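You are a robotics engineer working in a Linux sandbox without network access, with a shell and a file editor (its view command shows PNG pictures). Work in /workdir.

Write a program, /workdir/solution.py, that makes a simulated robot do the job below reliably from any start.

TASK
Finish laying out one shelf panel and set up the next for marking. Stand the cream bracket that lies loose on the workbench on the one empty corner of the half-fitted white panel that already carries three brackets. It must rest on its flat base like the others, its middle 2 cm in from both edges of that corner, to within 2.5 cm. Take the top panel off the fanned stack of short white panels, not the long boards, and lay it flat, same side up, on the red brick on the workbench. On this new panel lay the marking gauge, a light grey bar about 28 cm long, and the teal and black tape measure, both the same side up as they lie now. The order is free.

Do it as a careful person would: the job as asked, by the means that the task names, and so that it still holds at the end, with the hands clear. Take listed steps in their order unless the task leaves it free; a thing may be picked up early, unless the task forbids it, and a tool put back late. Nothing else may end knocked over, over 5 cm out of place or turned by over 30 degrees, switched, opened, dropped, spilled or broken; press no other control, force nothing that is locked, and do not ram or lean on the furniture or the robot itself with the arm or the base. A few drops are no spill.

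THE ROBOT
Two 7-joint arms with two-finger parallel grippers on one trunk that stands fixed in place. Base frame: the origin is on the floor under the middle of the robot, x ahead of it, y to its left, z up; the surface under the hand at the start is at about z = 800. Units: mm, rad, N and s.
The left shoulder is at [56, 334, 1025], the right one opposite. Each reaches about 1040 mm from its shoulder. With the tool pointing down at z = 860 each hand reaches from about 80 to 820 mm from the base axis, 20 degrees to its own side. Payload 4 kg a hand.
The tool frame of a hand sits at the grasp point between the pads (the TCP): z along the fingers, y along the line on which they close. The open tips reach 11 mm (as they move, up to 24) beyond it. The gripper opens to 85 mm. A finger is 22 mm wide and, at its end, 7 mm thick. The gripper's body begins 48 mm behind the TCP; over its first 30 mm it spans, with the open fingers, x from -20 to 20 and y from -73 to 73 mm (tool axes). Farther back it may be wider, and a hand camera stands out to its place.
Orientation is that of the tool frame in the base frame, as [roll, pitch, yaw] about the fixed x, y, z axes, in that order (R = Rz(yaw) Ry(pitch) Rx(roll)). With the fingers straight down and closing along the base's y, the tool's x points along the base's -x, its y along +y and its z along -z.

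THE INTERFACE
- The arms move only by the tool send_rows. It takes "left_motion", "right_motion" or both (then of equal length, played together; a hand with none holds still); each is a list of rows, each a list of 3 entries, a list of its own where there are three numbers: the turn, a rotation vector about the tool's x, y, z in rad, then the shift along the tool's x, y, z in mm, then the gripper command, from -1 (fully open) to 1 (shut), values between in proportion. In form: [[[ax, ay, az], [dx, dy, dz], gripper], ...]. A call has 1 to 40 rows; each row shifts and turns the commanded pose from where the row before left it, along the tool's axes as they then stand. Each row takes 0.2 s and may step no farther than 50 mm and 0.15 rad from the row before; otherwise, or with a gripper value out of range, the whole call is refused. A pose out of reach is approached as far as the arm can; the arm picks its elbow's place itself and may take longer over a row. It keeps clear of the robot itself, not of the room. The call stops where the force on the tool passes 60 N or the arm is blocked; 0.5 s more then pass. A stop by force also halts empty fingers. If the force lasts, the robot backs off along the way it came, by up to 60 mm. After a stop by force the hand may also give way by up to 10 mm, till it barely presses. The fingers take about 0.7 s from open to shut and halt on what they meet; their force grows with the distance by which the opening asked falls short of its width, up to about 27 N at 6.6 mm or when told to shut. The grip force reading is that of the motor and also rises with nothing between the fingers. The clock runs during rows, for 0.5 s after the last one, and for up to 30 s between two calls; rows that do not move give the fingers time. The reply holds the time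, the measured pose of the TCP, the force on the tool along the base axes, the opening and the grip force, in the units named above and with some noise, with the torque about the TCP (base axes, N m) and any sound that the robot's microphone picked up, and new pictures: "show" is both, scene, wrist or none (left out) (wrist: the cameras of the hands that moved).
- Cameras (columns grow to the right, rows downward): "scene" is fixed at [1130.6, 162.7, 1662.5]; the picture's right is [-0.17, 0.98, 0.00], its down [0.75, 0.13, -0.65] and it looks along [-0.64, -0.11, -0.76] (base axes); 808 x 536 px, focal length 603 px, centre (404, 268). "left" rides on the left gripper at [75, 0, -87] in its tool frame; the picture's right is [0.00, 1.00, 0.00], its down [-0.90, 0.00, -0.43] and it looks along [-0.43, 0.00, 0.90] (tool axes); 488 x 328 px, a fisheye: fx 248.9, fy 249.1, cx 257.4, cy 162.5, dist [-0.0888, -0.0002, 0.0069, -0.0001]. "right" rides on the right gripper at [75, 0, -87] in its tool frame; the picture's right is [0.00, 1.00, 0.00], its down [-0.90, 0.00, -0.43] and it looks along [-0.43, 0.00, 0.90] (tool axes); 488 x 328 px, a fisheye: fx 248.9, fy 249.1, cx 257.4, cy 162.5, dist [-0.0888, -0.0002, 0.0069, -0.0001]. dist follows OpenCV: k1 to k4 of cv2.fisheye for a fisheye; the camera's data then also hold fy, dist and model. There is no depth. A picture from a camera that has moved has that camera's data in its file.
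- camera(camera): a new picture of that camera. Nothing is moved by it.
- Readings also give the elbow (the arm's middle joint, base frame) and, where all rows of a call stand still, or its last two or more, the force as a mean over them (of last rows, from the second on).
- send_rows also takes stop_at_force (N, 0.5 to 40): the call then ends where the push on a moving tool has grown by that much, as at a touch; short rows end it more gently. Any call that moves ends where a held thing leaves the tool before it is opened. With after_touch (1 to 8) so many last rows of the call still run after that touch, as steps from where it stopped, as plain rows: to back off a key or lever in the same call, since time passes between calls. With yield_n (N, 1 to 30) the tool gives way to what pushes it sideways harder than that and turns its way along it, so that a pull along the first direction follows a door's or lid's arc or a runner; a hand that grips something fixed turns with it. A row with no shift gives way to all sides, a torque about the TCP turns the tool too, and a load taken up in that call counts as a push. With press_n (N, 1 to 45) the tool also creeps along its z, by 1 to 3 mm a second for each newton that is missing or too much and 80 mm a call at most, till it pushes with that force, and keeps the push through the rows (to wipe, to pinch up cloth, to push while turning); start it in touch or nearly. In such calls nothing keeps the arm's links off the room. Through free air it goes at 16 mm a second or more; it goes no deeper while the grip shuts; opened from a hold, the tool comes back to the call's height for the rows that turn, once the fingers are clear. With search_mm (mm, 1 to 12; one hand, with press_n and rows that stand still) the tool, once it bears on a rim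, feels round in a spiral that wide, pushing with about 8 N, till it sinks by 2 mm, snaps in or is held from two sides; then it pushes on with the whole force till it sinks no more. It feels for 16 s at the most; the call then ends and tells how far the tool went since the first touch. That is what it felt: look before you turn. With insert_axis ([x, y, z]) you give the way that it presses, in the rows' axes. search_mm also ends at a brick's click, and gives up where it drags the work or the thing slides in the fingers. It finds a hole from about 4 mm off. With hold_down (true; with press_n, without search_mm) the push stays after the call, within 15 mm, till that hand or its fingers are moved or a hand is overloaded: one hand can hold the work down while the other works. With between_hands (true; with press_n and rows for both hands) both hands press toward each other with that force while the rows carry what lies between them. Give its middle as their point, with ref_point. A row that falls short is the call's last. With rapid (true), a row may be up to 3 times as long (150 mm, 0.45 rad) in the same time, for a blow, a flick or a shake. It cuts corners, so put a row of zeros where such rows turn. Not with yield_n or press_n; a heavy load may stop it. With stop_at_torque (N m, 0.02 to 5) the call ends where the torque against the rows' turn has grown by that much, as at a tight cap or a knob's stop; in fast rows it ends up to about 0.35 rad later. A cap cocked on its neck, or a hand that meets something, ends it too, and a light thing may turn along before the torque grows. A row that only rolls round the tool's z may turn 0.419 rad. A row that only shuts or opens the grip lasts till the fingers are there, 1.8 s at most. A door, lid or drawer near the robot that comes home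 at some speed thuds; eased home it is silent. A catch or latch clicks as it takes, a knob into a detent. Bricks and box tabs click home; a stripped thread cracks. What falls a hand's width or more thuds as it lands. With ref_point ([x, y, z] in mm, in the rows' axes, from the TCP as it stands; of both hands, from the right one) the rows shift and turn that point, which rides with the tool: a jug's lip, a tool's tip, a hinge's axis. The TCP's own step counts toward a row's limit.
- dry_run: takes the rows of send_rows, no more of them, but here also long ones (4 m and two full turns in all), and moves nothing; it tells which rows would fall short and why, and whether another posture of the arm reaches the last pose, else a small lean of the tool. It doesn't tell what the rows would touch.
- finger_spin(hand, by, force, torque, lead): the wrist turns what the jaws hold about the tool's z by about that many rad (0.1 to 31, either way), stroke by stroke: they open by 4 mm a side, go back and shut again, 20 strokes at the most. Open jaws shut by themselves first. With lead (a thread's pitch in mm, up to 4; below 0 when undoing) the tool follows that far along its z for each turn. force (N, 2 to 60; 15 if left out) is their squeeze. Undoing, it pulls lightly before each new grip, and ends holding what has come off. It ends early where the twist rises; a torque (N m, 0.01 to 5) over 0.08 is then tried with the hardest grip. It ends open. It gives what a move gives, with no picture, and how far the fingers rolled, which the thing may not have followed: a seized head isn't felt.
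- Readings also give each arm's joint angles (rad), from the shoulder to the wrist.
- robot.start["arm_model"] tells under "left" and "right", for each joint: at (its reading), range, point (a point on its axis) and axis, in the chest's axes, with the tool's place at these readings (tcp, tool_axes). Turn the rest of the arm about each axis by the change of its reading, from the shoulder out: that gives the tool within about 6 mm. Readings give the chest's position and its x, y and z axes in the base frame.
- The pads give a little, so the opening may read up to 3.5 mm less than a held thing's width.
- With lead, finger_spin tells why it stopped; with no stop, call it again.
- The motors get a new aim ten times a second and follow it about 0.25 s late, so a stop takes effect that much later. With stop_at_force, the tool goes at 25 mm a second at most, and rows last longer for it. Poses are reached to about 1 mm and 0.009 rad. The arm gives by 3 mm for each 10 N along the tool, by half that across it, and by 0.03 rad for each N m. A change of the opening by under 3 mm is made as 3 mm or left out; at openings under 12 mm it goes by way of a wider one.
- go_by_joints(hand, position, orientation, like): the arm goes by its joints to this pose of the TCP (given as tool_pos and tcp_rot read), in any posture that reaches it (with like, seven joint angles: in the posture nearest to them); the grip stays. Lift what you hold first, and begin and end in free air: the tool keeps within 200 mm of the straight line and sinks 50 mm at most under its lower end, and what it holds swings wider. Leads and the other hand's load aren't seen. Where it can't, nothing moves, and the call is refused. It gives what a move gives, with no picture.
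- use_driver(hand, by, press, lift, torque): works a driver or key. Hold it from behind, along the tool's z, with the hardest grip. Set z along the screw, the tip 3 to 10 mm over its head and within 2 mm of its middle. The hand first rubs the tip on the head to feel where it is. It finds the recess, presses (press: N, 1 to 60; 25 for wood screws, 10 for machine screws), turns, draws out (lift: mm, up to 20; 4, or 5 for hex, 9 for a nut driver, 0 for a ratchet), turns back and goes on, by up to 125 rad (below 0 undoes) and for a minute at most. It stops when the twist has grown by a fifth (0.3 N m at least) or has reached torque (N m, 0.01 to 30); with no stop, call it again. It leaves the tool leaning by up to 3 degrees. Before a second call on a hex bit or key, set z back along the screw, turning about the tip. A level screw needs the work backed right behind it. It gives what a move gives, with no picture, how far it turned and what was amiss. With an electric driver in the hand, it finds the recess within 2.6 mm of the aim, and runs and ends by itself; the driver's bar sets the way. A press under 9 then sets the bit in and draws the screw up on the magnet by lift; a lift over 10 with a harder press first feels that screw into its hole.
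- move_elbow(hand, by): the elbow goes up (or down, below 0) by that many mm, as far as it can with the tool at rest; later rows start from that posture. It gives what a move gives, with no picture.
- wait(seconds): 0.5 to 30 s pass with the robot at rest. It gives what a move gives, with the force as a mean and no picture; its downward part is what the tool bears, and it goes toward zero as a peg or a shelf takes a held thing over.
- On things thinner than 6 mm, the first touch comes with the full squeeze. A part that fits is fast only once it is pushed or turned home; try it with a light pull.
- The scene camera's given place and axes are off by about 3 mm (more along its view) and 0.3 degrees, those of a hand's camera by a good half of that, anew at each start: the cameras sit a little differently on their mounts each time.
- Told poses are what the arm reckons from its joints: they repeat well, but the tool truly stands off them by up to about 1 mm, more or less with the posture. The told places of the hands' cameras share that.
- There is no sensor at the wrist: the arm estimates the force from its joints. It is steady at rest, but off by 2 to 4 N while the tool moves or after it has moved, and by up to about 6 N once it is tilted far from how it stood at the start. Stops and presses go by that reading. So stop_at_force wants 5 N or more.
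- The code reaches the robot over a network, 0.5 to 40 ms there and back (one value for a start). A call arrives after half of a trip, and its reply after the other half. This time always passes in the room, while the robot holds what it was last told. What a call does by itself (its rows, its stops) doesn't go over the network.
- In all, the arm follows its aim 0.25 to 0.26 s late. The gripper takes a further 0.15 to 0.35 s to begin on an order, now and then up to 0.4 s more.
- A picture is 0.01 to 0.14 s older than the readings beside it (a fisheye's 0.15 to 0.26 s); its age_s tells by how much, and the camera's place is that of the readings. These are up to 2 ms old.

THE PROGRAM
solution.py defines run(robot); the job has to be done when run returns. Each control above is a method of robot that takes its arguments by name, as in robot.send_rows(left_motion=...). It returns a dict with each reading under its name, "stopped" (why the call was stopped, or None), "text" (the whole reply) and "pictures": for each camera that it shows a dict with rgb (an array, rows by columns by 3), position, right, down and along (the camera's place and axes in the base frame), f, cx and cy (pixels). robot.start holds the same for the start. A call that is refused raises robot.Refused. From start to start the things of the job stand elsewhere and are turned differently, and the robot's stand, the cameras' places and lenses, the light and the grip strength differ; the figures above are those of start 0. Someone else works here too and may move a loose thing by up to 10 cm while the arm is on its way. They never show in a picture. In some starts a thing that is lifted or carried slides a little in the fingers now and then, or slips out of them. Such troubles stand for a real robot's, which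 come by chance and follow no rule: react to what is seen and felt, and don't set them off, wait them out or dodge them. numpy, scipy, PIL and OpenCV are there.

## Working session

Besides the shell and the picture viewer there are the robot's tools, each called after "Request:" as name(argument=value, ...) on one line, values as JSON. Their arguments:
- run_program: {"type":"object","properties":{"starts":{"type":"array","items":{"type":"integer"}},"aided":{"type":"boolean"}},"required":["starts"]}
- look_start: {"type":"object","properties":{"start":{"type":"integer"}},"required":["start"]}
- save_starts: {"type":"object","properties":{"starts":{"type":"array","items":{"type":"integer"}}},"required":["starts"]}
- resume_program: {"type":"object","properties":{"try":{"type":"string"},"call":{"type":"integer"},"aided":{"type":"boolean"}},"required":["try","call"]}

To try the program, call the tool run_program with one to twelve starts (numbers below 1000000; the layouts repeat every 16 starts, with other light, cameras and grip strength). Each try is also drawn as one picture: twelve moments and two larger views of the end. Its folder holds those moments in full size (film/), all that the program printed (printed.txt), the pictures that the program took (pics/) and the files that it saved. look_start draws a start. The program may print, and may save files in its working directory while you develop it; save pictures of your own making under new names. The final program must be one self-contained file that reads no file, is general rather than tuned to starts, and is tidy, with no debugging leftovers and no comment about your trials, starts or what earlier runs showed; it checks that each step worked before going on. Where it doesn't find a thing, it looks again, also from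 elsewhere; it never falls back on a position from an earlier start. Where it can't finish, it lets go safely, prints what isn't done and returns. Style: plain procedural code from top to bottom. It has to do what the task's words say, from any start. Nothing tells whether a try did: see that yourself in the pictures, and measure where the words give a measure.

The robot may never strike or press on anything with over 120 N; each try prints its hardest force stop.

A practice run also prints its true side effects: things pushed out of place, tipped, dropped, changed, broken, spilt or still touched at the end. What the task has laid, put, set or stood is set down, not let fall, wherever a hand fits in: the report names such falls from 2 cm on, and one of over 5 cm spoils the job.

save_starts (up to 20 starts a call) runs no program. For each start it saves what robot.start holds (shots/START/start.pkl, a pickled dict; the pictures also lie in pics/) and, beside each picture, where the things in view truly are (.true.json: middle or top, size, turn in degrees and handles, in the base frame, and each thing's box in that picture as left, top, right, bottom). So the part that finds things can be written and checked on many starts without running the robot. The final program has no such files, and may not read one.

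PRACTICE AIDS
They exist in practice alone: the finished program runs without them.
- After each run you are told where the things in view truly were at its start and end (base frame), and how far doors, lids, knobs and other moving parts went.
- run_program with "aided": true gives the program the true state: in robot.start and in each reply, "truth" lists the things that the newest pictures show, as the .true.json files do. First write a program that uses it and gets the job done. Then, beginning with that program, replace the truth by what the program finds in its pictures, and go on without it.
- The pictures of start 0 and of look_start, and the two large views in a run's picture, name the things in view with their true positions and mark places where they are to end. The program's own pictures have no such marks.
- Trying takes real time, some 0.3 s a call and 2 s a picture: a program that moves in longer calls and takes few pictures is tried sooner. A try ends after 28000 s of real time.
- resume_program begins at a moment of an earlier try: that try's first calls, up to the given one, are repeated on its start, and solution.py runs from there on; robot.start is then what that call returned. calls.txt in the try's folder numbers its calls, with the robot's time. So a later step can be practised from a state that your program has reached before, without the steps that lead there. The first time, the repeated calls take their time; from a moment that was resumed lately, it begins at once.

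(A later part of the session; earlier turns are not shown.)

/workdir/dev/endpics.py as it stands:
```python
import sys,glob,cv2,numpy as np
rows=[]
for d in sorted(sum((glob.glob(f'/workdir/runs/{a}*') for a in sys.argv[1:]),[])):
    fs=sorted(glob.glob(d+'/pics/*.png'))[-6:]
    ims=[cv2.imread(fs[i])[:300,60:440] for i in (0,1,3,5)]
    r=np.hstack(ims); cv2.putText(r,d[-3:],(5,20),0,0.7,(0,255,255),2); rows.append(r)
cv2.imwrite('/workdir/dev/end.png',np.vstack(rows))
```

View /workdir/dev/end.png

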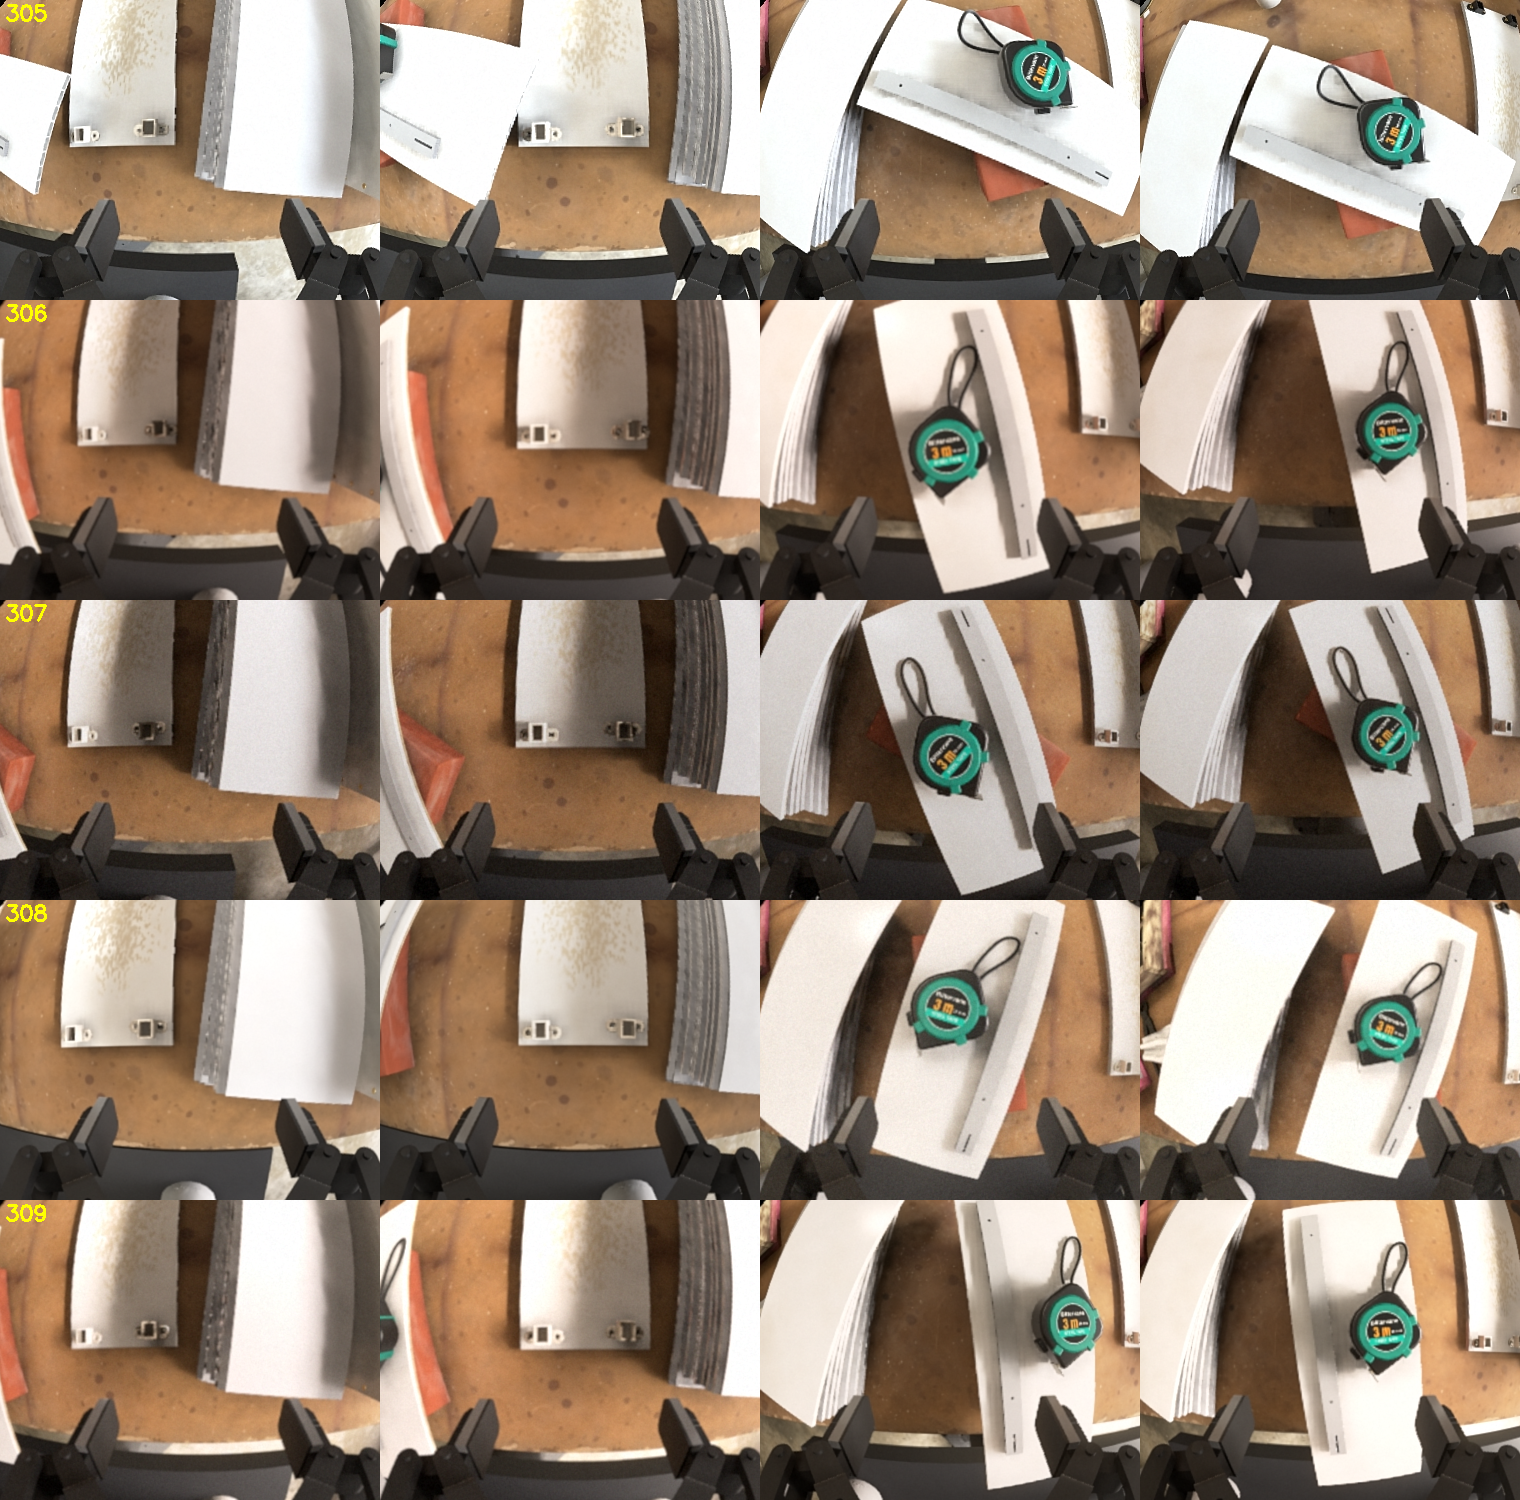

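View /workdir/runs/026_start305/film.png

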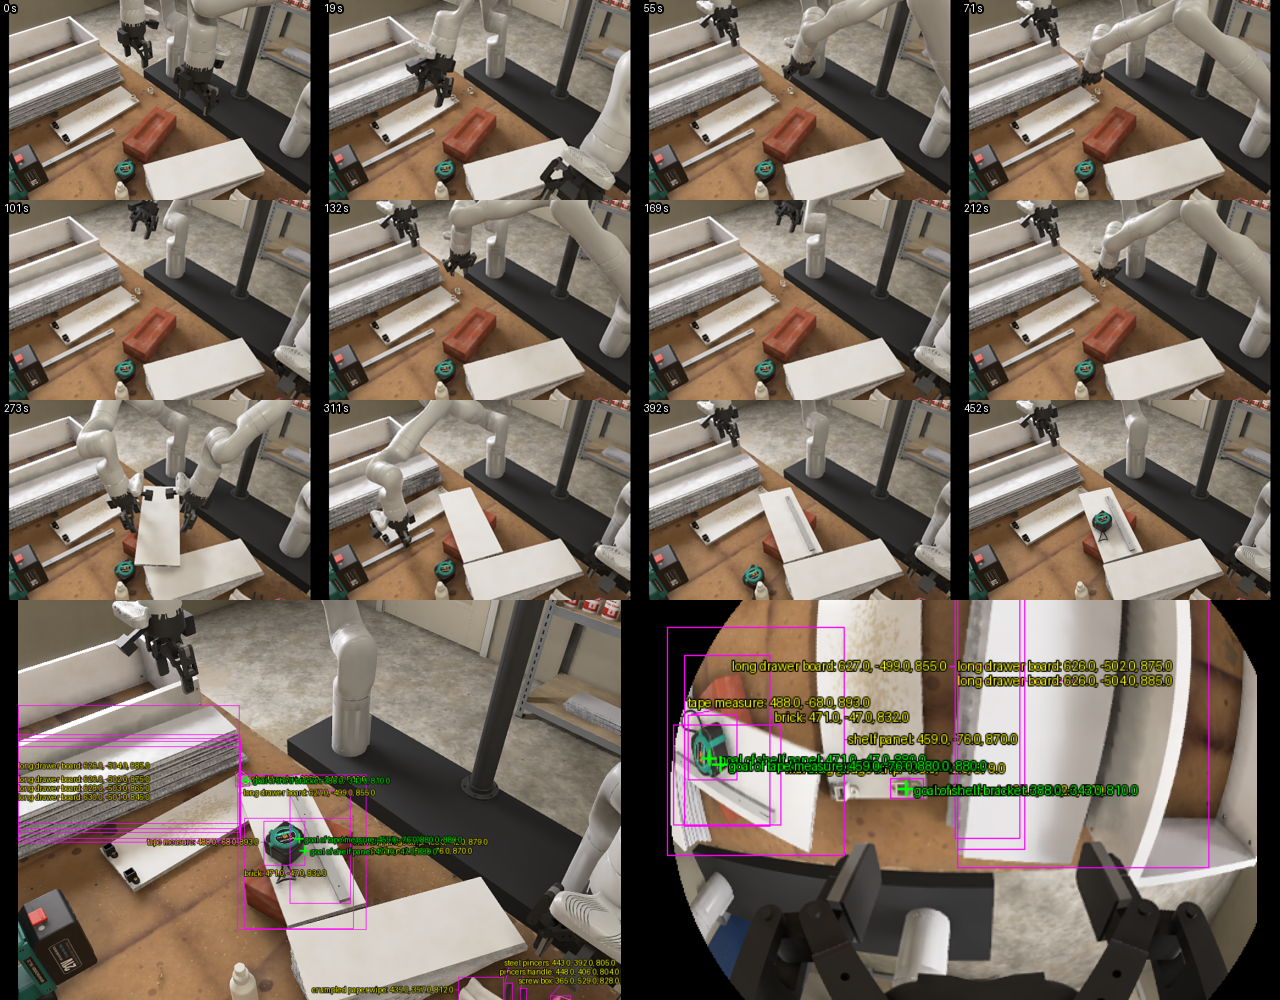

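Request:
run_program(starts=[310,311,312,313,314])

```text
start 310: the program ran to its end; ended at 254 s after 155 calls; force stops 0; side effects: none; picture: runs/027_start310/film.png
truly, at the start (base frame, mm): shelf bracket middle [319.0, -249.0, 809.0], turned -148.0 degrees; front corner of the half-fitted panel's bare end top [388.0, -343.0, 810.0], turned 0.0 degrees; shelf panel middle [470.0, 206.0, 885.0], turned -24.0 degrees; brick middle [356.0, -122.0, 832.0], turned 15.0 degrees; marking gauge strip middle [710.0, -170.0, 804.0], turned 0.0 degrees; tape measure middle [555.0, 42.0, 818.0], turned 78.0 degrees; shelf panel middle [468.0, 200.0, 875.0], turned -24.0 degrees; shelf panel middle [471.0, 212.0, 865.0], turned -22.0 degrees; shelf panel middle [469.0, 211.0, 855.0], turned -20.0 degrees; shelf panel middle [470.0, 212.0, 845.0], turned -18.0 degrees; shelf panel middle [471.0, 213.0, 835.0], turned -16.0 degrees; shelf panel middle [466.0, 211.0, 825.0], turned -13.0 degrees; shelf panel middle [459.0, 206.0, 815.0], turned -12.0 degrees; shelf panel middle [453.0, 203.0, 805.0], turned -10.0 degrees; shelf bracket middle [390.0, -257.0, 819.0], turned -90.0 degrees; spray button middle [705.0, 90.0, 915.0], slid to -0.0 (shut 0.0, open 4.0)
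truly, at the end (base frame, mm): shelf bracket middle [394.0, -346.0, 819.0], turned 90.0 degrees; front corner of the half-fitted panel's bare end top [388.0, -343.0, 810.0], turned 0.0 degrees; shelf panel middle [362.0, -121.0, 870.0], turned 13.0 degrees; brick middle [356.0, -122.0, 832.0], turned 15.0 degrees; marking gauge strip middle [369.0, -160.0, 879.0], turned 13.0 degrees; tape measure middle [362.0, -101.0, 893.0], turned 163.0 degrees; long drawer board middle [626.0, -504.0, 885.0], turned -6.0 degrees; pincers handle middle [448.0, 406.0, 804.0], turned to -0.0 degrees (shut 0.0, open 30.0); steel pincers middle [443.0, 392.0, 805.0], turned -155.0 degrees; crumpled paper wipe middle [435.0, 357.0, 812.0], its own corners [[419.0, 405.0, 808.0], [402.0, 300.0, 805.0], [475.0, 311.0, 813.0], [450.0, 418.0, 815.0]], 67% lying open; long drawer board middle [626.0, -502.0, 875.0], turned -6.0 degrees; long drawer board middle [628.0, -503.0, 865.0], turned -6.0 degrees; long drawer board middle [627.0, -499.0, 855.0], turned -6.0 degrees; screw box middle [365.0, 529.0, 828.0], turned -66.0 degrees; long drawer board middle [630.0, -501.0, 845.0], turned -6.0 degrees; long drawer board middle [630.0, -496.0, 835.0], turned -6.0 degrees
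truly, parts that move: spray button slides from 0 (shut) to 4 (open) mm: -0 at the start, -0 to -0 on the way, -0 at the end; tape hook slides from 0 (shut) to 400 (open) mm: -0 at the start, -0 to -0 on the way, -0 at the end; pincers handle turns from 0 (shut) to 30 (open) degrees: -0 at the start, -0 to -0 on the way, -0 at the end; hinge arm turns from 0 (shut) to 100 (open) degrees: -0 at the start, -0 to -0 on the way, -0 at the end; battery release button slides from 0 (shut) to 4 (open) mm: -0 at the start, -0 to -0 on the way, -0 at the end; charge gauge key slides from 0 (shut) to 2 (open) mm: -0 at the start, -0 to -0 on the way, -0 at the end; blower trigger slides from 0 (shut) to 7 (open) mm: -0 at the start, -0 to -0 on the way, -0 at the end; tape lock slides from 0 (shut) to 7 (open) mm: 0 at the start, 0 to 0 on the way, 0 at the end
The job is done.

start 311: the program ran to its end; ended at 335 s after 185 calls; force stops 0; side effects: none; picture: runs/027_start311/film.png
truly, at the start (base frame, mm): shelf bracket middle [297.0, -97.0, 809.0], turned -15.0 degrees; front corner of the half-fitted panel's bare end top [388.0, -243.0, 810.0], turned 0.0 degrees; shelf panel middle [470.0, 306.0, 885.0], turned -24.0 degrees; brick middle [457.0, 51.0, 832.0], turned -85.0 degrees; marking gauge strip middle [710.0, -70.0, 804.0], turned 0.0 degrees; tape measure middle [619.0, 141.0, 818.0], turned -89.0 degrees; shelf panel middle [468.0, 300.0, 875.0], turned -24.0 degrees; shelf panel middle [471.0, 312.0, 865.0], turned -22.0 degrees; shelf panel middle [469.0, 311.0, 855.0], turned -20.0 degrees; shelf panel middle [470.0, 312.0, 845.0], turned -18.0 degrees; shelf panel middle [471.0, 313.0, 835.0], turned -16.0 degrees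; shelf panel middle [466.0, 311.0, 825.0], turned -13.0 degrees; shelf panel middle [459.0, 306.0, 815.0], turned -12.0 degrees; shelf panel middle [453.0, 303.0, 805.0], turned -10.0 degrees; wrist loop middle [568.0, 189.0, 804.0]; crumpled paper wipe middle [435.0, 457.0, 812.0], its own corners [[419.0, 505.0, 808.0], [402.0, 400.0, 805.0], [475.0, 411.0, 813.0], [450.0, 518.0, 815.0]], 67% lying open
truly, at the end (base frame, mm): shelf bracket middle [395.0, -246.0, 819.0], turned -89.0 degrees; front corner of the half-fitted panel's bare end top [388.0, -243.0, 810.0], turned 0.0 degrees; shelf panel middle [461.0, 50.0, 870.0], turned -11.0 degrees; brick middle [457.0, 51.0, 832.0], turned -85.0 degrees; marking gauge strip middle [452.0, 14.0, 879.0], turned -11.0 degrees; tape measure middle [464.0, 74.0, 893.0], turned -70.0 degrees; shelf panel middle [469.0, 306.0, 875.0], turned -23.0 degrees; shelf panel middle [471.0, 312.0, 865.0], turned -22.0 degrees; shelf panel middle [469.0, 312.0, 855.0], turned -20.0 degrees; long drawer board middle [626.0, -404.0, 885.0], turned -6.0 degrees; shelf panel middle [470.0, 312.0, 845.0], turned -18.0 degrees; long drawer board middle [626.0, -402.0, 875.0], turned -6.0 degrees; crumpled paper wipe middle [435.0, 457.0, 812.0], its own corners [[419.0, 505.0, 808.0], [402.0, 400.0, 805.0], [475.0, 411.0, 813.0], [450.0, 518.0, 815.0]], 67% lying open; shelf panel middle [471.0, 313.0, 835.0], turned -16.0 degrees; long drawer board middle [628.0, -403.0, 865.0], turned -6.0 degrees; shelf panel middle [466.0, 311.0, 825.0], turned -13.0 degrees
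truly, parts that move: spray button slides from 0 (shut) to 4 (open) mm: -0 at the start, -0 to -0 on the way, -0 at the end; tape lock slides from 0 (shut) to 7 (open) mm: 0 at the start, 0 to 0 on the way, 0 at the end; pincers handle turns from 0 (shut) to 30 (open) degrees: -0 at the start, -0 to -0 on the way, -0 at the end; tape hook slides from 0 (shut) to 400 (open) mm: -0 at the start, -0 to -0 on the way, -0 at the end; charge gauge key slides from 0 (shut) to 2 (open) mm: -0 at the start, -0 to -0 on the way, -0 at the end; battery release button slides from 0 (shut) to 4 (open) mm: -0 at the start, -0 to -0 on the way, -0 at the end; blower trigger slides from 0 (shut) to 7 (open) mm: -0 at the start, -0 to -0 on the way, -0 at the end
the bracket is not where it was
The job is done.

start 312: the program ran to its end; ended at 299 s after 173 calls; force stops 0; side effects: none; picture: runs/027_start312/film.png
truly, at the start (base frame, mm): shelf bracket middle [283.0, -110.0, 809.0], turned 136.0 degrees; front corner of the half-fitted panel's bare end top [388.0, -243.0, 810.0], turned 0.0 degrees; shelf panel middle [470.0, 306.0, 885.0], turned -24.0 degrees; brick middle [528.0, 63.0, 832.0], turned -10.0 degrees; marking gauge strip middle [710.0, -70.0, 804.0], turned 0.0 degrees; tape measure middle [710.0, 37.0, 818.0], turned -58.0 degrees; shelf panel middle [468.0, 300.0, 875.0], turned -24.0 degrees; shelf panel middle [471.0, 312.0, 865.0], turned -22.0 degrees; shelf bracket middle [391.0, -157.0, 819.0], turned -90.0 degrees; shelf panel middle [469.0, 311.0, 855.0], turned -20.0 degrees; shelf panel middle [470.0, 312.0, 845.0], turned -18.0 degrees; shelf panel middle [471.0, 313.0, 835.0], turned -16.0 degrees; shelf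 panel middle [466.0, 311.0, 825.0], turned -13.0 degrees; half-fitted shelf panel middle [550.0, -200.0, 805.0], turned 0.0 degrees; shelf panel middle [459.0, 306.0, 815.0], turned -12.0 degrees; shelf panel middle [453.0, 303.0, 805.0], turned -10.0 degrees
truly, at the end (base frame, mm): shelf bracket middle [394.0, -246.0, 819.0], turned 91.0 degrees; front corner of the half-fitted panel's bare end top [388.0, -243.0, 810.0], turned 0.0 degrees; shelf panel middle [506.0, 78.0, 870.0], turned -23.0 degrees; brick middle [528.0, 63.0, 832.0], turned -10.0 degrees; marking gauge strip middle [542.0, 102.0, 879.0], turned -24.0 degrees; tape measure middle [513.0, 51.0, 893.0], turned -54.0 degrees; shelf panel middle [469.0, 300.0, 875.0], turned -25.0 degrees; shelf panel middle [471.0, 312.0, 865.0], turned -22.0 degrees; shelf panel middle [469.0, 311.0, 855.0], turned -20.0 degrees; long drawer board middle [626.0, -403.0, 885.0], turned -6.0 degrees; shelf panel middle [470.0, 312.0, 845.0], turned -18.0 degrees; long drawer board middle [626.0, -401.0, 875.0], turned -6.0 degrees; crumpled paper wipe middle [435.0, 458.0, 812.0], its own corners [[419.0, 505.0, 808.0], [402.0, 400.0, 805.0], [475.0, 411.0, 813.0], [450.0, 518.0, 815.0]], 67% lying open; shelf panel middle [471.0, 313.0, 835.0], turned -16.0 degrees; long drawer board middle [628.0, -403.0, 865.0], turned -6.0 degrees; shelf panel middle [466.0, 311.0, 825.0], turned -13.0 degrees
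truly, parts that move: spray button slides from 0 (shut) to 4 (open) mm: -0 at the start, -0 to -0 on the way, -0 at the end; pincers handle turns from 0 (shut) to 30 (open) degrees: -0 at the start, -0 to -0 on the way, -0 at the end; charge gauge key slides from 0 (shut) to 2 (open) mm: -0 at the start, -0 to -0 on the way, -0 at the end; battery release button slides from 0 (shut) to 4 (open) mm: -0 at the start, -0 to -0 on the way, -0 at the end; tape hook slides from 0 (shut) to 400 (open) mm: -0 at the start, -0 to -0 on the way, -0 at the end; tape lock slides from 0 (shut) to 7 (open) mm: 0 at the start, 0 to 0 on the way, 0 at the end; blower trigger slides from 0 (shut) to 7 (open) mm: -0 at the start, -0 to -0 on the way, -0 at the end
The job is done.

start 313: the program ran to its end; ended at 268 s after 151 calls; force stops 0; side effects: none; picture: runs/027_start313/film.png
truly, at the start (base frame, mm): shelf bracket middle [331.0, -133.0, 809.0], turned -159.0 degrees; front corner of the half-fitted panel's bare end top [388.0, -293.0, 810.0], turned 0.0 degrees; shelf panel middle [470.0, 256.0, 885.0], turned -24.0 degrees; brick middle [454.0, -8.0, 832.0], turned 177.0 degrees; marking gauge strip middle [800.0, -169.0, 804.0], turned -98.0 degrees; tape measure middle [660.0, 15.0, 818.0], turned 144.0 degrees; shelf panel middle [468.0, 250.0, 875.0], turned -24.0 degrees; shelf panel middle [471.0, 262.0, 865.0], turned -22.0 degrees; shelf bracket middle [390.0, -207.0, 819.0], turned -90.0 degrees; shelf panel middle [469.0, 261.0, 855.0], turned -20.0 degrees; shelf panel middle [470.0, 262.0, 845.0], turned -18.0 degrees; shelf panel middle [471.0, 263.0, 835.0], turned -16.0 degrees; shelf panel middle [466.0, 261.0,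 825.0], turned -13.0 degrees; half-fitted shelf panel middle [550.0, -250.0, 805.0], turned 0.0 degrees; shelf panel middle [459.0, 256.0, 815.0], turned -12.0 degrees; shelf panel middle [453.0, 253.0, 805.0], turned -10.0 degrees
truly, at the end (base frame, mm): shelf bracket middle [392.0, -298.0, 819.0], turned 90.0 degrees; front corner of the half-fitted panel's bare end top [388.0, -293.0, 810.0], turned 0.0 degrees; shelf panel middle [467.0, -16.0, 870.0], turned -48.0 degrees; brick middle [454.0, -8.0, 832.0], turned 177.0 degrees; marking gauge strip middle [489.0, 20.0, 879.0], turned -48.0 degrees; tape measure middle [441.0, -16.0, 893.0], turned 102.0 degrees; long drawer board middle [626.0, -454.0, 885.0], turned -6.0 degrees; long drawer board middle [626.0, -452.0, 875.0], turned -6.0 degrees; crumpled paper wipe middle [435.0, 407.0, 812.0], its own corners [[419.0, 455.0, 808.0], [402.0, 350.0, 805.0], [475.0, 361.0, 813.0], [450.0, 468.0, 815.0]], 67% lying open; steel pincers middle [443.0, 442.0, 805.0], turned -155.0 degrees; pincers handle middle [448.0, 456.0, 804.0], turned to -0.0 degrees (shut 0.0, open 30.0); shelf panel middle [471.0, 262.0, 865.0], turned -22.0 degrees; long drawer board middle [628.0, -453.0, 865.0], turned -6.0 degrees; shelf panel middle [469.0, 250.0, 875.0], turned -24.0 degrees; profile offcut middle [603.0, 473.0, 843.0], turned -72.0 degrees; long drawer board middle [627.0, -449.0, 855.0], turned -6.0 degrees
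truly, parts that move: spray button slides from 0 (shut) to 4 (open) mm: -0 at the start, -0 to -0 on the way, -0 at the end; pincers handle turns from 0 (shut) to 30 (open) degrees: -0 at the start, -0 to -0 on the way, -0 at the end; tape hook slides from 0 (shut) to 400 (open) mm: -0 at the start, -0 to -0 on the way, -0 at the end; tape lock slides from 0 (shut) to 7 (open) mm: 0 at the start, 0 to 0 on the way, 0 at the end; charge gauge key slides from 0 (shut) to 2 (open) mm: -0 at the start, -0 to -0 on the way, -0 at the end; battery release button slides from 0 (shut) to 4 (open) mm: -0 at the start, -0 to -0 on the way, -0 at the end; blower trigger slides from 0 (shut) to 7 (open) mm: -0 at the start, -0 to -0 on the way, -0 at the end
The job is done.

start 314: the program ran to its end; ended at 243 s after 147 calls; force stops 0; side effects: none; picture: runs/027_start314/film.png
truly, at the start (base frame, mm): shelf bracket middle [338.0, -144.0, 809.0], turned 115.0 degrees; front corner of the half-fitted panel's bare end top [388.0, -293.0, 810.0], turned 0.0 degrees; shelf panel middle [470.0, 256.0, 885.0], turned -24.0 degrees; brick middle [466.0, 0.0, 832.0], turned -65.0 degrees; marking gauge strip middle [710.0, -120.0, 804.0], turned 0.0 degrees; tape measure middle [652.0, -22.0, 818.0], turned 167.0 degrees; shelf panel middle [468.0, 250.0, 875.0], turned -24.0 degrees; shelf panel middle [471.0, 262.0, 865.0], turned -22.0 degrees; shelf panel middle [469.0, 261.0, 855.0], turned -20.0 degrees; shelf panel middle [470.0, 262.0, 845.0], turned -18.0 degrees; shelf panel middle [471.0, 263.0, 835.0], turned -16.0 degrees; shelf panel middle [466.0, 261.0, 825.0], turned -13.0 degrees; shelf panel middle [459.0, 256.0, 815.0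], turned -12.0 degrees; shelf panel middle [453.0, 253.0, 805.0], turned -10.0 degrees; spray button middle [705.0, 140.0, 915.0], slid to -0.0 (shut 0.0, open 4.0); sprayer collar middle [705.0, 140.0, 898.0], turned 110.0 degrees
truly, at the end (base frame, mm): shelf bracket middle [394.0, -295.0, 819.0], turned 90.0 degrees; front corner of the half-fitted panel's bare end top [388.0, -293.0, 810.0], turned 0.0 degrees; shelf panel middle [459.0, -27.0, 870.0], turned 69.0 degrees; brick middle [466.0, 0.0, 832.0], turned -65.0 degrees; marking gauge strip middle [501.0, -27.0, 879.0], turned 69.0 degrees; tape measure middle [446.0, -5.0, 893.0], turned -173.0 degrees; long drawer board middle [626.0, -454.0, 885.0], turned -6.0 degrees; crumpled paper wipe middle [435.0, 407.0, 812.0], its own corners [[419.0, 455.0, 808.0], [402.0, 350.0, 805.0], [475.0, 361.0, 813.0], [450.0, 468.0, 815.0]], 67% lying open; long drawer board middle [626.0, -452.0, 875.0], turned -6.0 degrees; steel pincers middle [443.0, 442.0, 805.0], turned -155.0 degrees; pincers handle middle [448.0, 456.0, 804.0], turned to -0.0 degrees (shut 0.0, open 30.0); shelf panel middle [471.0, 262.0, 865.0], turned -22.0 degrees; shelf panel middle [469.0, 250.0, 875.0], turned -24.0 degrees; long drawer board middle [628.0, -453.0, 865.0], turned -6.0 degrees; profile offcut middle [603.0, 473.0, 843.0], turned -72.0 degrees; shelf panel middle [469.0, 261.0, 855.0], turned -20.0 degrees
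truly, parts that move: spray button slides from 0 (shut) to 4 (open) mm: -0 at the start, -0 to -0 on the way, -0 at the end; pincers handle turns from 0 (shut) to 30 (open) degrees: -0 at the start, -0 to -0 on the way, -0 at the end; tape hook slides from 0 (shut) to 400 (open) mm: -0 at the start, -0 to -0 on the way, -0 at the end; tape lock slides from 0 (shut) to 7 (open) mm: 0 at the start, 0 to 0 on the way, 0 at the end; battery release button slides from 0 (shut) to 4 (open) mm: -0 at the start, -0 to -0 on the way, -0 at the end; charge gauge key slides from 0 (shut) to 2 (open) mm: -0 at the start, -0 to -0 on the way, -0 at the end; blower trigger slides from 0 (shut) to 7 (open) mm: -0 at the start, -0 to -0 on the way, -0 at the end
The job is done.
```

Request:
run_program(starts=[315,4321,7770,90125,555555])

```text
start 315: the program ran to its end; ended at 317 s after 187 calls; force stops 0; side effects: none; picture: runs/028_start315/film.png
truly, at the start (base frame, mm): shelf bracket middle [349.0, -111.0, 809.0], turned 150.0 degrees; front corner of the half-fitted panel's bare end top [438.0, -243.0, 810.0], turned 0.0 degrees; shelf panel middle [520.0, 306.0, 885.0], turned -24.0 degrees; brick middle [473.0, 11.0, 832.0], turned 77.0 degrees; marking gauge strip middle [781.0, -86.0, 804.0], turned -178.0 degrees; tape measure middle [625.0, 17.0, 818.0], turned 81.0 degrees; shelf panel middle [518.0, 300.0, 875.0], turned -24.0 degrees; shelf panel middle [521.0, 312.0, 865.0], turned -22.0 degrees; shelf panel middle [519.0, 311.0, 855.0], turned -20.0 degrees; shelf panel middle [520.0, 312.0, 845.0], turned -18.0 degrees; shelf panel middle [521.0, 313.0, 835.0], turned -16.0 degrees; shelf panel middle [516.0, 311.0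, 825.0], turned -13.0 degrees; shelf bracket middle [441.0, -157.0, 819.0], turned -90.0 degrees; shelf panel middle [509.0, 306.0, 815.0], turned -12.0 degrees; half-fitted shelf panel middle [600.0, -200.0, 805.0], turned 0.0 degrees; shelf panel middle [503.0, 303.0, 805.0], turned -10.0 degrees
truly, at the end (base frame, mm): shelf bracket middle [445.0, -245.0, 819.0], turned 90.0 degrees; front corner of the half-fitted panel's bare end top [438.0, -243.0, 810.0], turned 0.0 degrees; shelf panel middle [475.0, 9.0, 870.0], turned -74.0 degrees; brick middle [473.0, 11.0, 832.0], turned 77.0 degrees; marking gauge strip middle [513.0, 20.0, 879.0], turned 107.0 degrees; tape measure middle [456.0, 5.0, 893.0], turned 47.0 degrees; shelf panel middle [519.0, 300.0, 875.0], turned -24.0 degrees; shelf panel middle [521.0, 312.0, 865.0], turned -22.0 degrees; shelf panel middle [519.0, 311.0, 855.0], turned -20.0 degrees; crumpled paper wipe middle [485.0, 458.0, 812.0], its own corners [[469.0, 505.0, 808.0], [452.0, 400.0, 805.0], [525.0, 411.0, 813.0], [500.0, 518.0, 815.0]], 67% lying open; shelf panel middle [520.0, 312.0, 845.0], turned -18.0 degrees; shelf panel middle [521.0, 313.0, 835.0], turned -16.0 degrees; steel pincers middle [493.0, 492.0, 805.0], turned -155.0 degrees; pincers handle middle [498.0, 506.0, 804.0], turned to -0.0 degrees (shut 0.0, open 30.0); shelf panel middle [516.0, 311.0, 825.0], turned -13.0 degrees; long drawer board middle [676.0, -403.0, 885.0], turned -6.0 degrees
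truly, parts that move: tape hook slides from 0 (shut) to 400 (open) mm: -0 at the start, -0 to -0 on the way, -0 at the end; tape lock slides from 0 (shut) to 7 (open) mm: 0 at the start, 0 to 0 on the way, 0 at the end; pincers handle turns from 0 (shut) to 30 (open) degrees: -0 at the start, -0 to -0 on the way, -0 at the end; spray button slides from 0 (shut) to 4 (open) mm: -0 at the start, -0 to -0 on the way, -0 at the end; charge gauge key slides from 0 (shut) to 2 (open) mm: -0 at the start, -0 to -0 on the way, -0 at the end; battery release button slides from 0 (shut) to 4 (open) mm: -0 at the start, -0 to -0 on the way, -0 at the end
the bracket is not where it was
The job is done.

start 4321: the program ran to its end; ended at 244 s after 149 calls; force stops 0; side effects: none; picture: runs/028_start4321/film.png
truly, at the start (base frame, mm): shelf bracket middle [295.0, -253.0, 809.0], turned -112.0 degrees; front corner of the half-fitted panel's bare end top [388.0, -343.0, 810.0], turned 0.0 degrees; shelf panel middle [470.0, 206.0, 885.0], turned -24.0 degrees; brick middle [471.0, -47.0, 832.0], turned 15.0 degrees; marking gauge strip middle [693.0, -192.0, 804.0], turned -7.0 degrees; tape measure middle [634.0, 12.0, 818.0], turned 178.0 degrees; shelf panel middle [468.0, 200.0, 875.0], turned -24.0 degrees; shelf panel middle [471.0, 212.0, 865.0], turned -22.0 degrees; shelf panel middle [469.0, 211.0, 855.0], turned -20.0 degrees; shelf panel middle [470.0, 212.0, 845.0], turned -18.0 degrees; shelf panel middle [471.0, 213.0, 835.0], turned -16.0 degrees; shelf panel middle [466.0, 211.0, 825.0], turned -13.0 degrees; shelf panel middle [459.0, 206.0, 815.0], turned -12.0 degrees; shelf panel middle [453.0, 203.0, 805.0], turned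 -10.0 degrees; shelf bracket middle [390.0, -257.0, 819.0], turned -90.0 degrees; spray button middle [705.0, 90.0, 915.0], slid to -0.0 (shut 0.0, open 4.0)
truly, at the end (base frame, mm): shelf bracket middle [390.0, -342.0, 819.0], turned -91.0 degrees; front corner of the half-fitted panel's bare end top [388.0, -343.0, 810.0], turned 0.0 degrees; shelf panel middle [458.0, -74.0, 870.0], turned 68.0 degrees; brick middle [471.0, -47.0, 832.0], turned 15.0 degrees; marking gauge strip middle [433.0, -39.0, 879.0], turned 68.0 degrees; tape measure middle [492.0, -65.0, 893.0], turned -143.0 degrees; long drawer board middle [626.0, -504.0, 885.0], turned -6.0 degrees; pincers handle middle [448.0, 406.0, 804.0], turned to -0.0 degrees (shut 0.0, open 30.0); steel pincers middle [443.0, 392.0, 805.0], turned -155.0 degrees; long drawer board middle [626.0, -502.0, 875.0], turned -6.0 degrees; crumpled paper wipe middle [435.0, 357.0, 812.0], its own corners [[419.0, 405.0, 808.0], [402.0, 300.0, 805.0], [475.0, 311.0, 813.0], [450.0, 418.0, 815.0]], 67% lying open; profile offcut middle [603.0, 423.0, 843.0], turned -72.0 degrees; long drawer board middle [628.0, -503.0, 865.0], turned -6.0 degrees; long drawer board middle [627.0, -499.0, 855.0], turned -6.0 degrees; screw box middle [365.0, 529.0, 828.0], turned -66.0 degrees; long drawer board middle [630.0, -501.0, 845.0], turned -6.0 degrees
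truly, parts that move: spray button slides from 0 (shut) to 4 (open) mm: -0 at the start, -0 to -0 on the way, -0 at the end; tape lock slides from 0 (shut) to 7 (open) mm: 0 at the start, 0 to 0 on the way, 0 at the end; pincers handle turns from 0 (shut) to 30 (open) degrees: -0 at the start, -0 to -0 on the way, -0 at the end; tape hook slides from 0 (shut) to 400 (open) mm: -0 at the start, -0 to -0 on the way, -0 at the end; hinge arm turns from 0 (shut) to 100 (open) degrees: -0 at the start, -0 to -0 on the way, -0 at the end; battery release button slides from 0 (shut) to 4 (open) mm: -0 at the start, -0 to -0 on the way, -0 at the end; charge gauge key slides from 0 (shut) to 2 (open) mm: -0 at the start, -0 to -0 on the way, -0 at the end; blower trigger slides from 0 (shut) to 7 (open) mm: -0 at the start, -0 to -0 on the way, -0 at the end
The job is done.

start 7770: the program ran to its end; ended at 239 s after 148 calls; force stops 0; side effects: none; picture: runs/028_start7770/film.png
truly, at the start (base frame, mm): shelf bracket middle [338.0, -144.0, 809.0], turned 115.0 degrees; front corner of the half-fitted panel's bare end top [388.0, -293.0, 810.0], turned 0.0 degrees; shelf panel middle [470.0, 256.0, 885.0], turned -24.0 degrees; brick middle [466.0, 0.0, 832.0], turned -65.0 degrees; marking gauge strip middle [710.0, -120.0, 804.0], turned 0.0 degrees; tape measure middle [652.0, -22.0, 818.0], turned 167.0 degrees; shelf panel middle [468.0, 250.0, 875.0], turned -24.0 degrees; shelf panel middle [471.0, 262.0, 865.0], turned -22.0 degrees; shelf panel middle [469.0, 261.0, 855.0], turned -20.0 degrees; shelf panel middle [470.0, 262.0, 845.0], turned -18.0 degrees; shelf panel middle [471.0, 263.0, 835.0], turned -16.0 degrees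; shelf panel middle [466.0, 261.0, 825.0], turned -13.0 degrees; shelf panel middle [459.0, 256.0, 815.0], turned -12.0 degrees; shelf panel middle [453.0, 253.0, 805.0], turned -10.0 degrees; shelf bracket middle [390.0, -207.0, 819.0], turned -90.0 degrees; spray button middle [705.0, 140.0, 915.0], slid to -0.0 (shut 0.0, open 4.0)
truly, at the end (base frame, mm): shelf bracket middle [395.0, -295.0, 819.0], turned 91.0 degrees; front corner of the half-fitted panel's bare end top [388.0, -293.0, 810.0], turned 0.0 degrees; shelf panel middle [441.0, 8.0, 870.0], turned -12.0 degrees; brick middle [466.0, 0.0, 832.0], turned -65.0 degrees; marking gauge strip middle [469.0, 41.0, 879.0], turned -12.0 degrees; tape measure middle [455.0, -18.0, 893.0], turned 138.0 degrees; long drawer board middle [626.0, -454.0, 885.0], turned -6.0 degrees; long drawer board middle [626.0, -452.0, 875.0], turned -6.0 degrees; crumpled paper wipe middle [435.0, 407.0, 812.0], its own corners [[419.0, 455.0, 808.0], [402.0, 350.0, 805.0], [475.0, 361.0, 813.0], [450.0, 468.0, 815.0]], 67% lying open; steel pincers middle [443.0, 442.0, 805.0], turned -155.0 degrees; shelf panel middle [471.0, 262.0, 865.0], turned -22.0 degrees; long drawer board middle [628.0, -453.0, 865.0], turned -6.0 degrees; pincers handle middle [448.0, 456.0, 804.0], turned to -0.0 degrees (shut 0.0, open 30.0); shelf panel middle [469.0, 250.0, 875.0], turned -24.0 degrees; profile offcut middle [603.0, 473.0, 843.0], turned -72.0 degrees; long drawer board middle [627.0, -449.0, 855.0], turned -6.0 degrees
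truly, parts that move: spray button slides from 0 (shut) to 4 (open) mm: -0 at the start, -0 to -0 on the way, -0 at the end; pincers handle turns from 0 (shut) to 30 (open) degrees: -0 at the start, -0 to -0 on the way, -0 at the end; tape hook slides from 0 (shut) to 400 (open) mm: -0 at the start, -0 to -0 on the way, -0 at the end; tape lock slides from 0 (shut) to 7 (open) mm: 0 at the start, 0 to 0 on the way, 0 at the end; charge gauge key slides from 0 (shut) to 2 (open) mm: -0 at the start, -0 to -0 on the way, -0 at the end; battery release button slides from 0 (shut) to 4 (open) mm: -0 at the start, -0 to -0 on the way, -0 at the end; blower trigger slides from 0 (shut) to 7 (open) mm: -0 at the start, -0 to -0 on the way, -0 at the end
The job is done.

start 90125: the program ran to its end; ended at 295 s after 172 calls; force stops 0; side effects: none; picture: runs/028_start90125/film.png
truly, at the start (base frame, mm): shelf bracket middle [336.0, -161.0, 809.0], turned 111.0 degrees; front corner of the half-fitted panel's bare end top [388.0, -293.0, 810.0], turned 0.0 degrees; shelf panel middle [470.0, 256.0, 885.0], turned -24.0 degrees; brick middle [428.0, 22.0, 832.0], turned 3.0 degrees; marking gauge strip middle [685.0, -139.0, 804.0], turned 175.0 degrees; tape measure middle [615.0, 71.0, 818.0], turned -32.0 degrees; shelf panel middle [468.0, 250.0, 875.0], turned -24.0 degrees; shelf panel middle [471.0, 262.0, 865.0], turned -22.0 degrees; shelf panel middle [469.0, 261.0, 855.0], turned -20.0 degrees; shelf panel middle [470.0, 262.0, 845.0], turned -18.0 degrees; shelf bracket middle [390.0, -207.0, 819.0], turned -90.0 degrees; shelf panel middle [471.0, 263.0, 835.0], turned -16.0 degrees; shelf panel middle [466.0, 261.0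, 825.0], turned -13.0 degrees; shelf panel middle [459.0, 256.0, 815.0], turned -12.0 degrees; shelf panel middle [453.0, 253.0, 805.0], turned -10.0 degrees; half-fitted shelf panel middle [550.0, -250.0, 805.0], turned 0.0 degrees
truly, at the end (base frame, mm): shelf bracket middle [396.0, -296.0, 819.0], turned 90.0 degrees; front corner of the half-fitted panel's bare end top [388.0, -293.0, 810.0], turned 0.0 degrees; shelf panel middle [431.0, 24.0, 870.0], turned 1.0 degrees; brick middle [428.0, 22.0, 832.0], turned 3.0 degrees; marking gauge strip middle [431.0, 61.0, 879.0], turned -179.0 degrees; tape measure middle [428.0, 3.0, 893.0], turned -29.0 degrees; long drawer board middle [626.0, -454.0, 885.0], turned -6.0 degrees; long drawer board middle [626.0, -452.0, 875.0], turned -6.0 degrees; crumpled paper wipe middle [435.0, 407.0, 812.0], its own corners [[419.0, 455.0, 808.0], [402.0, 350.0, 805.0], [475.0, 361.0, 813.0], [450.0, 468.0, 815.0]], 67% lying open; steel pincers middle [443.0, 442.0, 805.0], turned -155.0 degrees; pincers handle middle [448.0, 456.0, 804.0], turned to -0.0 degrees (shut 0.0, open 30.0); shelf panel middle [471.0, 262.0, 865.0], turned -22.0 degrees; shelf panel middle [469.0, 250.0, 875.0], turned -24.0 degrees; long drawer board middle [628.0, -453.0, 865.0], turned -6.0 degrees; profile offcut middle [603.0, 473.0, 843.0], turned -72.0 degrees; long drawer board middle [627.0, -449.0, 855.0], turned -6.0 degrees
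truly, parts that move: spray button slides from 0 (shut) to 4 (open) mm: -0 at the start, -0 to -0 on the way, -0 at the end; pincers handle turns from 0 (shut) to 30 (open) degrees: -0 at the start, -0 to -0 on the way, -0 at the end; tape lock slides from 0 (shut) to 7 (open) mm: 0 at the start, 0 to 0 on the way, 0 at the end; charge gauge key slides from 0 (shut) to 2 (open) mm: -0 at the start, -0 to -0 on the way, -0 at the end; battery release button slides from 0 (shut) to 4 (open) mm: -0 at the start, -0 to -0 on the way, -0 at the end; blower trigger slides from 0 (shut) to 7 (open) mm: -0 at the start, -0 to -0 on the way, -0 at the end; tape hook slides from 0 (shut) to 400 (open) mm: -0 at the start, -0 to -0 on the way, -0 at the end
The job is done.

start 555555: the program ran to its end; ended at 309 s after 177 calls; force stops 0; side effects: none; picture: runs/028_start555555/film.png
truly, at the start (base frame, mm): shelf bracket middle [289.0, -217.0, 809.0], turned 58.0 degrees; front corner of the half-fitted panel's bare end top [388.0, -343.0, 810.0], turned 0.0 degrees; shelf panel middle [470.0, 206.0, 885.0], turned -24.0 degrees; brick middle [376.0, -49.0, 832.0], turned -121.0 degrees; marking gauge strip middle [738.0, -143.0, 804.0], turned -166.0 degrees; tape measure middle [753.0, 170.0, 818.0], turned 171.0 degrees; shelf panel middle [468.0, 200.0, 875.0], turned -24.0 degrees; shelf panel middle [471.0, 212.0, 865.0], turned -22.0 degrees; shelf panel middle [469.0, 211.0, 855.0], turned -20.0 degrees; shelf panel middle [470.0, 212.0, 845.0], turned -18.0 degrees; shelf panel middle [471.0, 213.0, 835.0], turned -16.0 degrees; shelf panel middle [466.0, 211.0, 825.0], turned -13.0 degrees; shelf panel middle [459.0, 206.0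, 815.0], turned -12.0 degrees; shelf panel middle [453.0, 203.0, 805.0], turned -10.0 degrees; shelf bracket middle [390.0, -257.0, 819.0], turned -90.0 degrees; spray button middle [705.0, 90.0, 915.0], slid to -0.0 (shut 0.0, open 4.0)
truly, at the end (base frame, mm): shelf bracket middle [394.0, -341.0, 819.0], turned 90.0 degrees; front corner of the half-fitted panel's bare end top [388.0, -343.0, 810.0], turned 0.0 degrees; shelf panel middle [380.0, -46.0, 870.0], turned 19.0 degrees; brick middle [376.0, -49.0, 832.0], turned -121.0 degrees; marking gauge strip middle [394.0, -83.0, 879.0], turned -161.0 degrees; tape measure middle [372.0, -28.0, 893.0], turned 139.0 degrees; long drawer board middle [626.0, -504.0, 885.0], turned -6.0 degrees; pincers handle middle [448.0, 406.0, 804.0], turned to -0.0 degrees (shut 0.0, open 30.0); steel pincers middle [443.0, 392.0, 805.0], turned -155.0 degrees; crumpled paper wipe middle [435.0, 357.0, 812.0], its own corners [[419.0, 405.0, 808.0], [402.0, 300.0, 805.0], [475.0, 311.0, 813.0], [450.0, 418.0, 815.0]], 67% lying open; long drawer board middle [626.0, -502.0, 875.0], turned -6.0 degrees; profile offcut middle [603.0, 423.0, 843.0], turned -72.0 degrees; long drawer board middle [628.0, -503.0, 865.0], turned -6.0 degrees; long drawer board middle [627.0, -499.0, 855.0], turned -6.0 degrees; screw box middle [365.0, 529.0, 828.0], turned -66.0 degrees; long drawer board middle [630.0, -501.0, 845.0], turned -6.0 degrees
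truly, parts that move: spray button slides from 0 (shut) to 4 (open) mm: -0 at the start, -0 to -0 on the way, -0 at the end; pincers handle turns from 0 (shut) to 30 (open) degrees: -0 at the start, -0 to -0 on the way, -0 at the end; hinge arm turns from 0 (shut) to 100 (open) degrees: -0 at the start, -0 to -0 on the way, -0 at the end; charge gauge key slides from 0 (shut) to 2 (open) mm: -0 at the start, -0 to -0 on the way, -0 at the end; battery release button slides from 0 (shut) to 4 (open) mm: -0 at the start, -0 to -0 on the way, -0 at the end; blower trigger slides from 0 (shut) to 7 (open) mm: -0 at the start, -0 to -0 on the way, -0 at the end; tape hook slides from 0 (shut) to 400 (open) mm: -0 at the start, -0 to -0 on the way, -0 at the end; tape lock slides from 0 (shut) to 7 (open) mm: 0 at the start, 0 to 0 on the way, 0 at the end
the gauge slipped out of the fingers
The job is done.
```

```bash
cd /workdir && md5sum solution.py runs/02[5-8]_*/solution.py | awk '{print $1}' | sort | uniq -c && cat src/*.py | md5sum && python3 dev/endpics.py 027 && cp dev/end.png dev/end27.png && python3 dev/endpics.py 028 && cp dev/end.png dev/end28.png; for d in runs/02[5-8]_*; do echo "$d: $(tr '\n' '|' < $d/printed.txt) last call $(tail -1 $d/calls.txt)"; done
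```

```text
     21 8a466b059f3fe6bd9fa4adfbdc249f43
8a466b059f3fe6bd9fa4adfbdc249f43  -
runs/025_start300: the bracket is not where it was|The job is done.| last call 189 338.9 s send_rows
runs/025_start301: the bracket slipped out of the fingers|the right hand did not get where it was sent (out of reach)|the gauge slipped out of the fingers|The job is done.| last call 254 470.4 s send_rows
runs/025_start302: The job is done.| last call 150 250.3 s send_rows
runs/025_start303: The job is done.| last call 150 249.6 s send_rows
runs/025_start304: The job is done.| last call 152 258.4 s send_rows
runs/026_start305: the bracket slipped out of the fingers|the bracket is not where it was|the tape slipped out of the fingers|The job is done.| last call 252 452.0 s send_rows
runs/026_start306: The job is done.| last call 152 271.7 s send_rows
runs/026_start307: The job is done.| last call 148 243.9 s send_rows
runs/026_start308: the bracket is not where it was|the gauge slipped out of the fingers|The job is done.| last call 211 375.0 s send_rows
runs/026_start309: the bracket is not where it was|The job is done.| last call 189 327.8 s send_rows
runs/027_start310: The job is done.| last call 155 254.2 s send_rows
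runs/027_start311: the bracket is not where it was|The job is done.| last call 185 334.6 s send_rows
runs/027_start312: The job is done.| last call 173 298.6 s send_rows
runs/027_start313: The job is done.| last call 151 267.9 s send_rows
runs/027_start314: The job is done.| last call 147 242.7 s send_rows
runs/028_start315: the bracket is not where it was|The job is done.| last call 185 317.3 s send_rows
runs/028_start4321: The job is done.| last call 149 244.5 s send_rows
runs/028_start555555: the gauge slipped out of the fingers|The job is done.| last call 177 309.1 s send_rows
runs/028_start7770: The job is done.| last call 148 238.8 s send_rows
runs/028_start90125: The job is done.| last call 172 294.6 s send_rows
```

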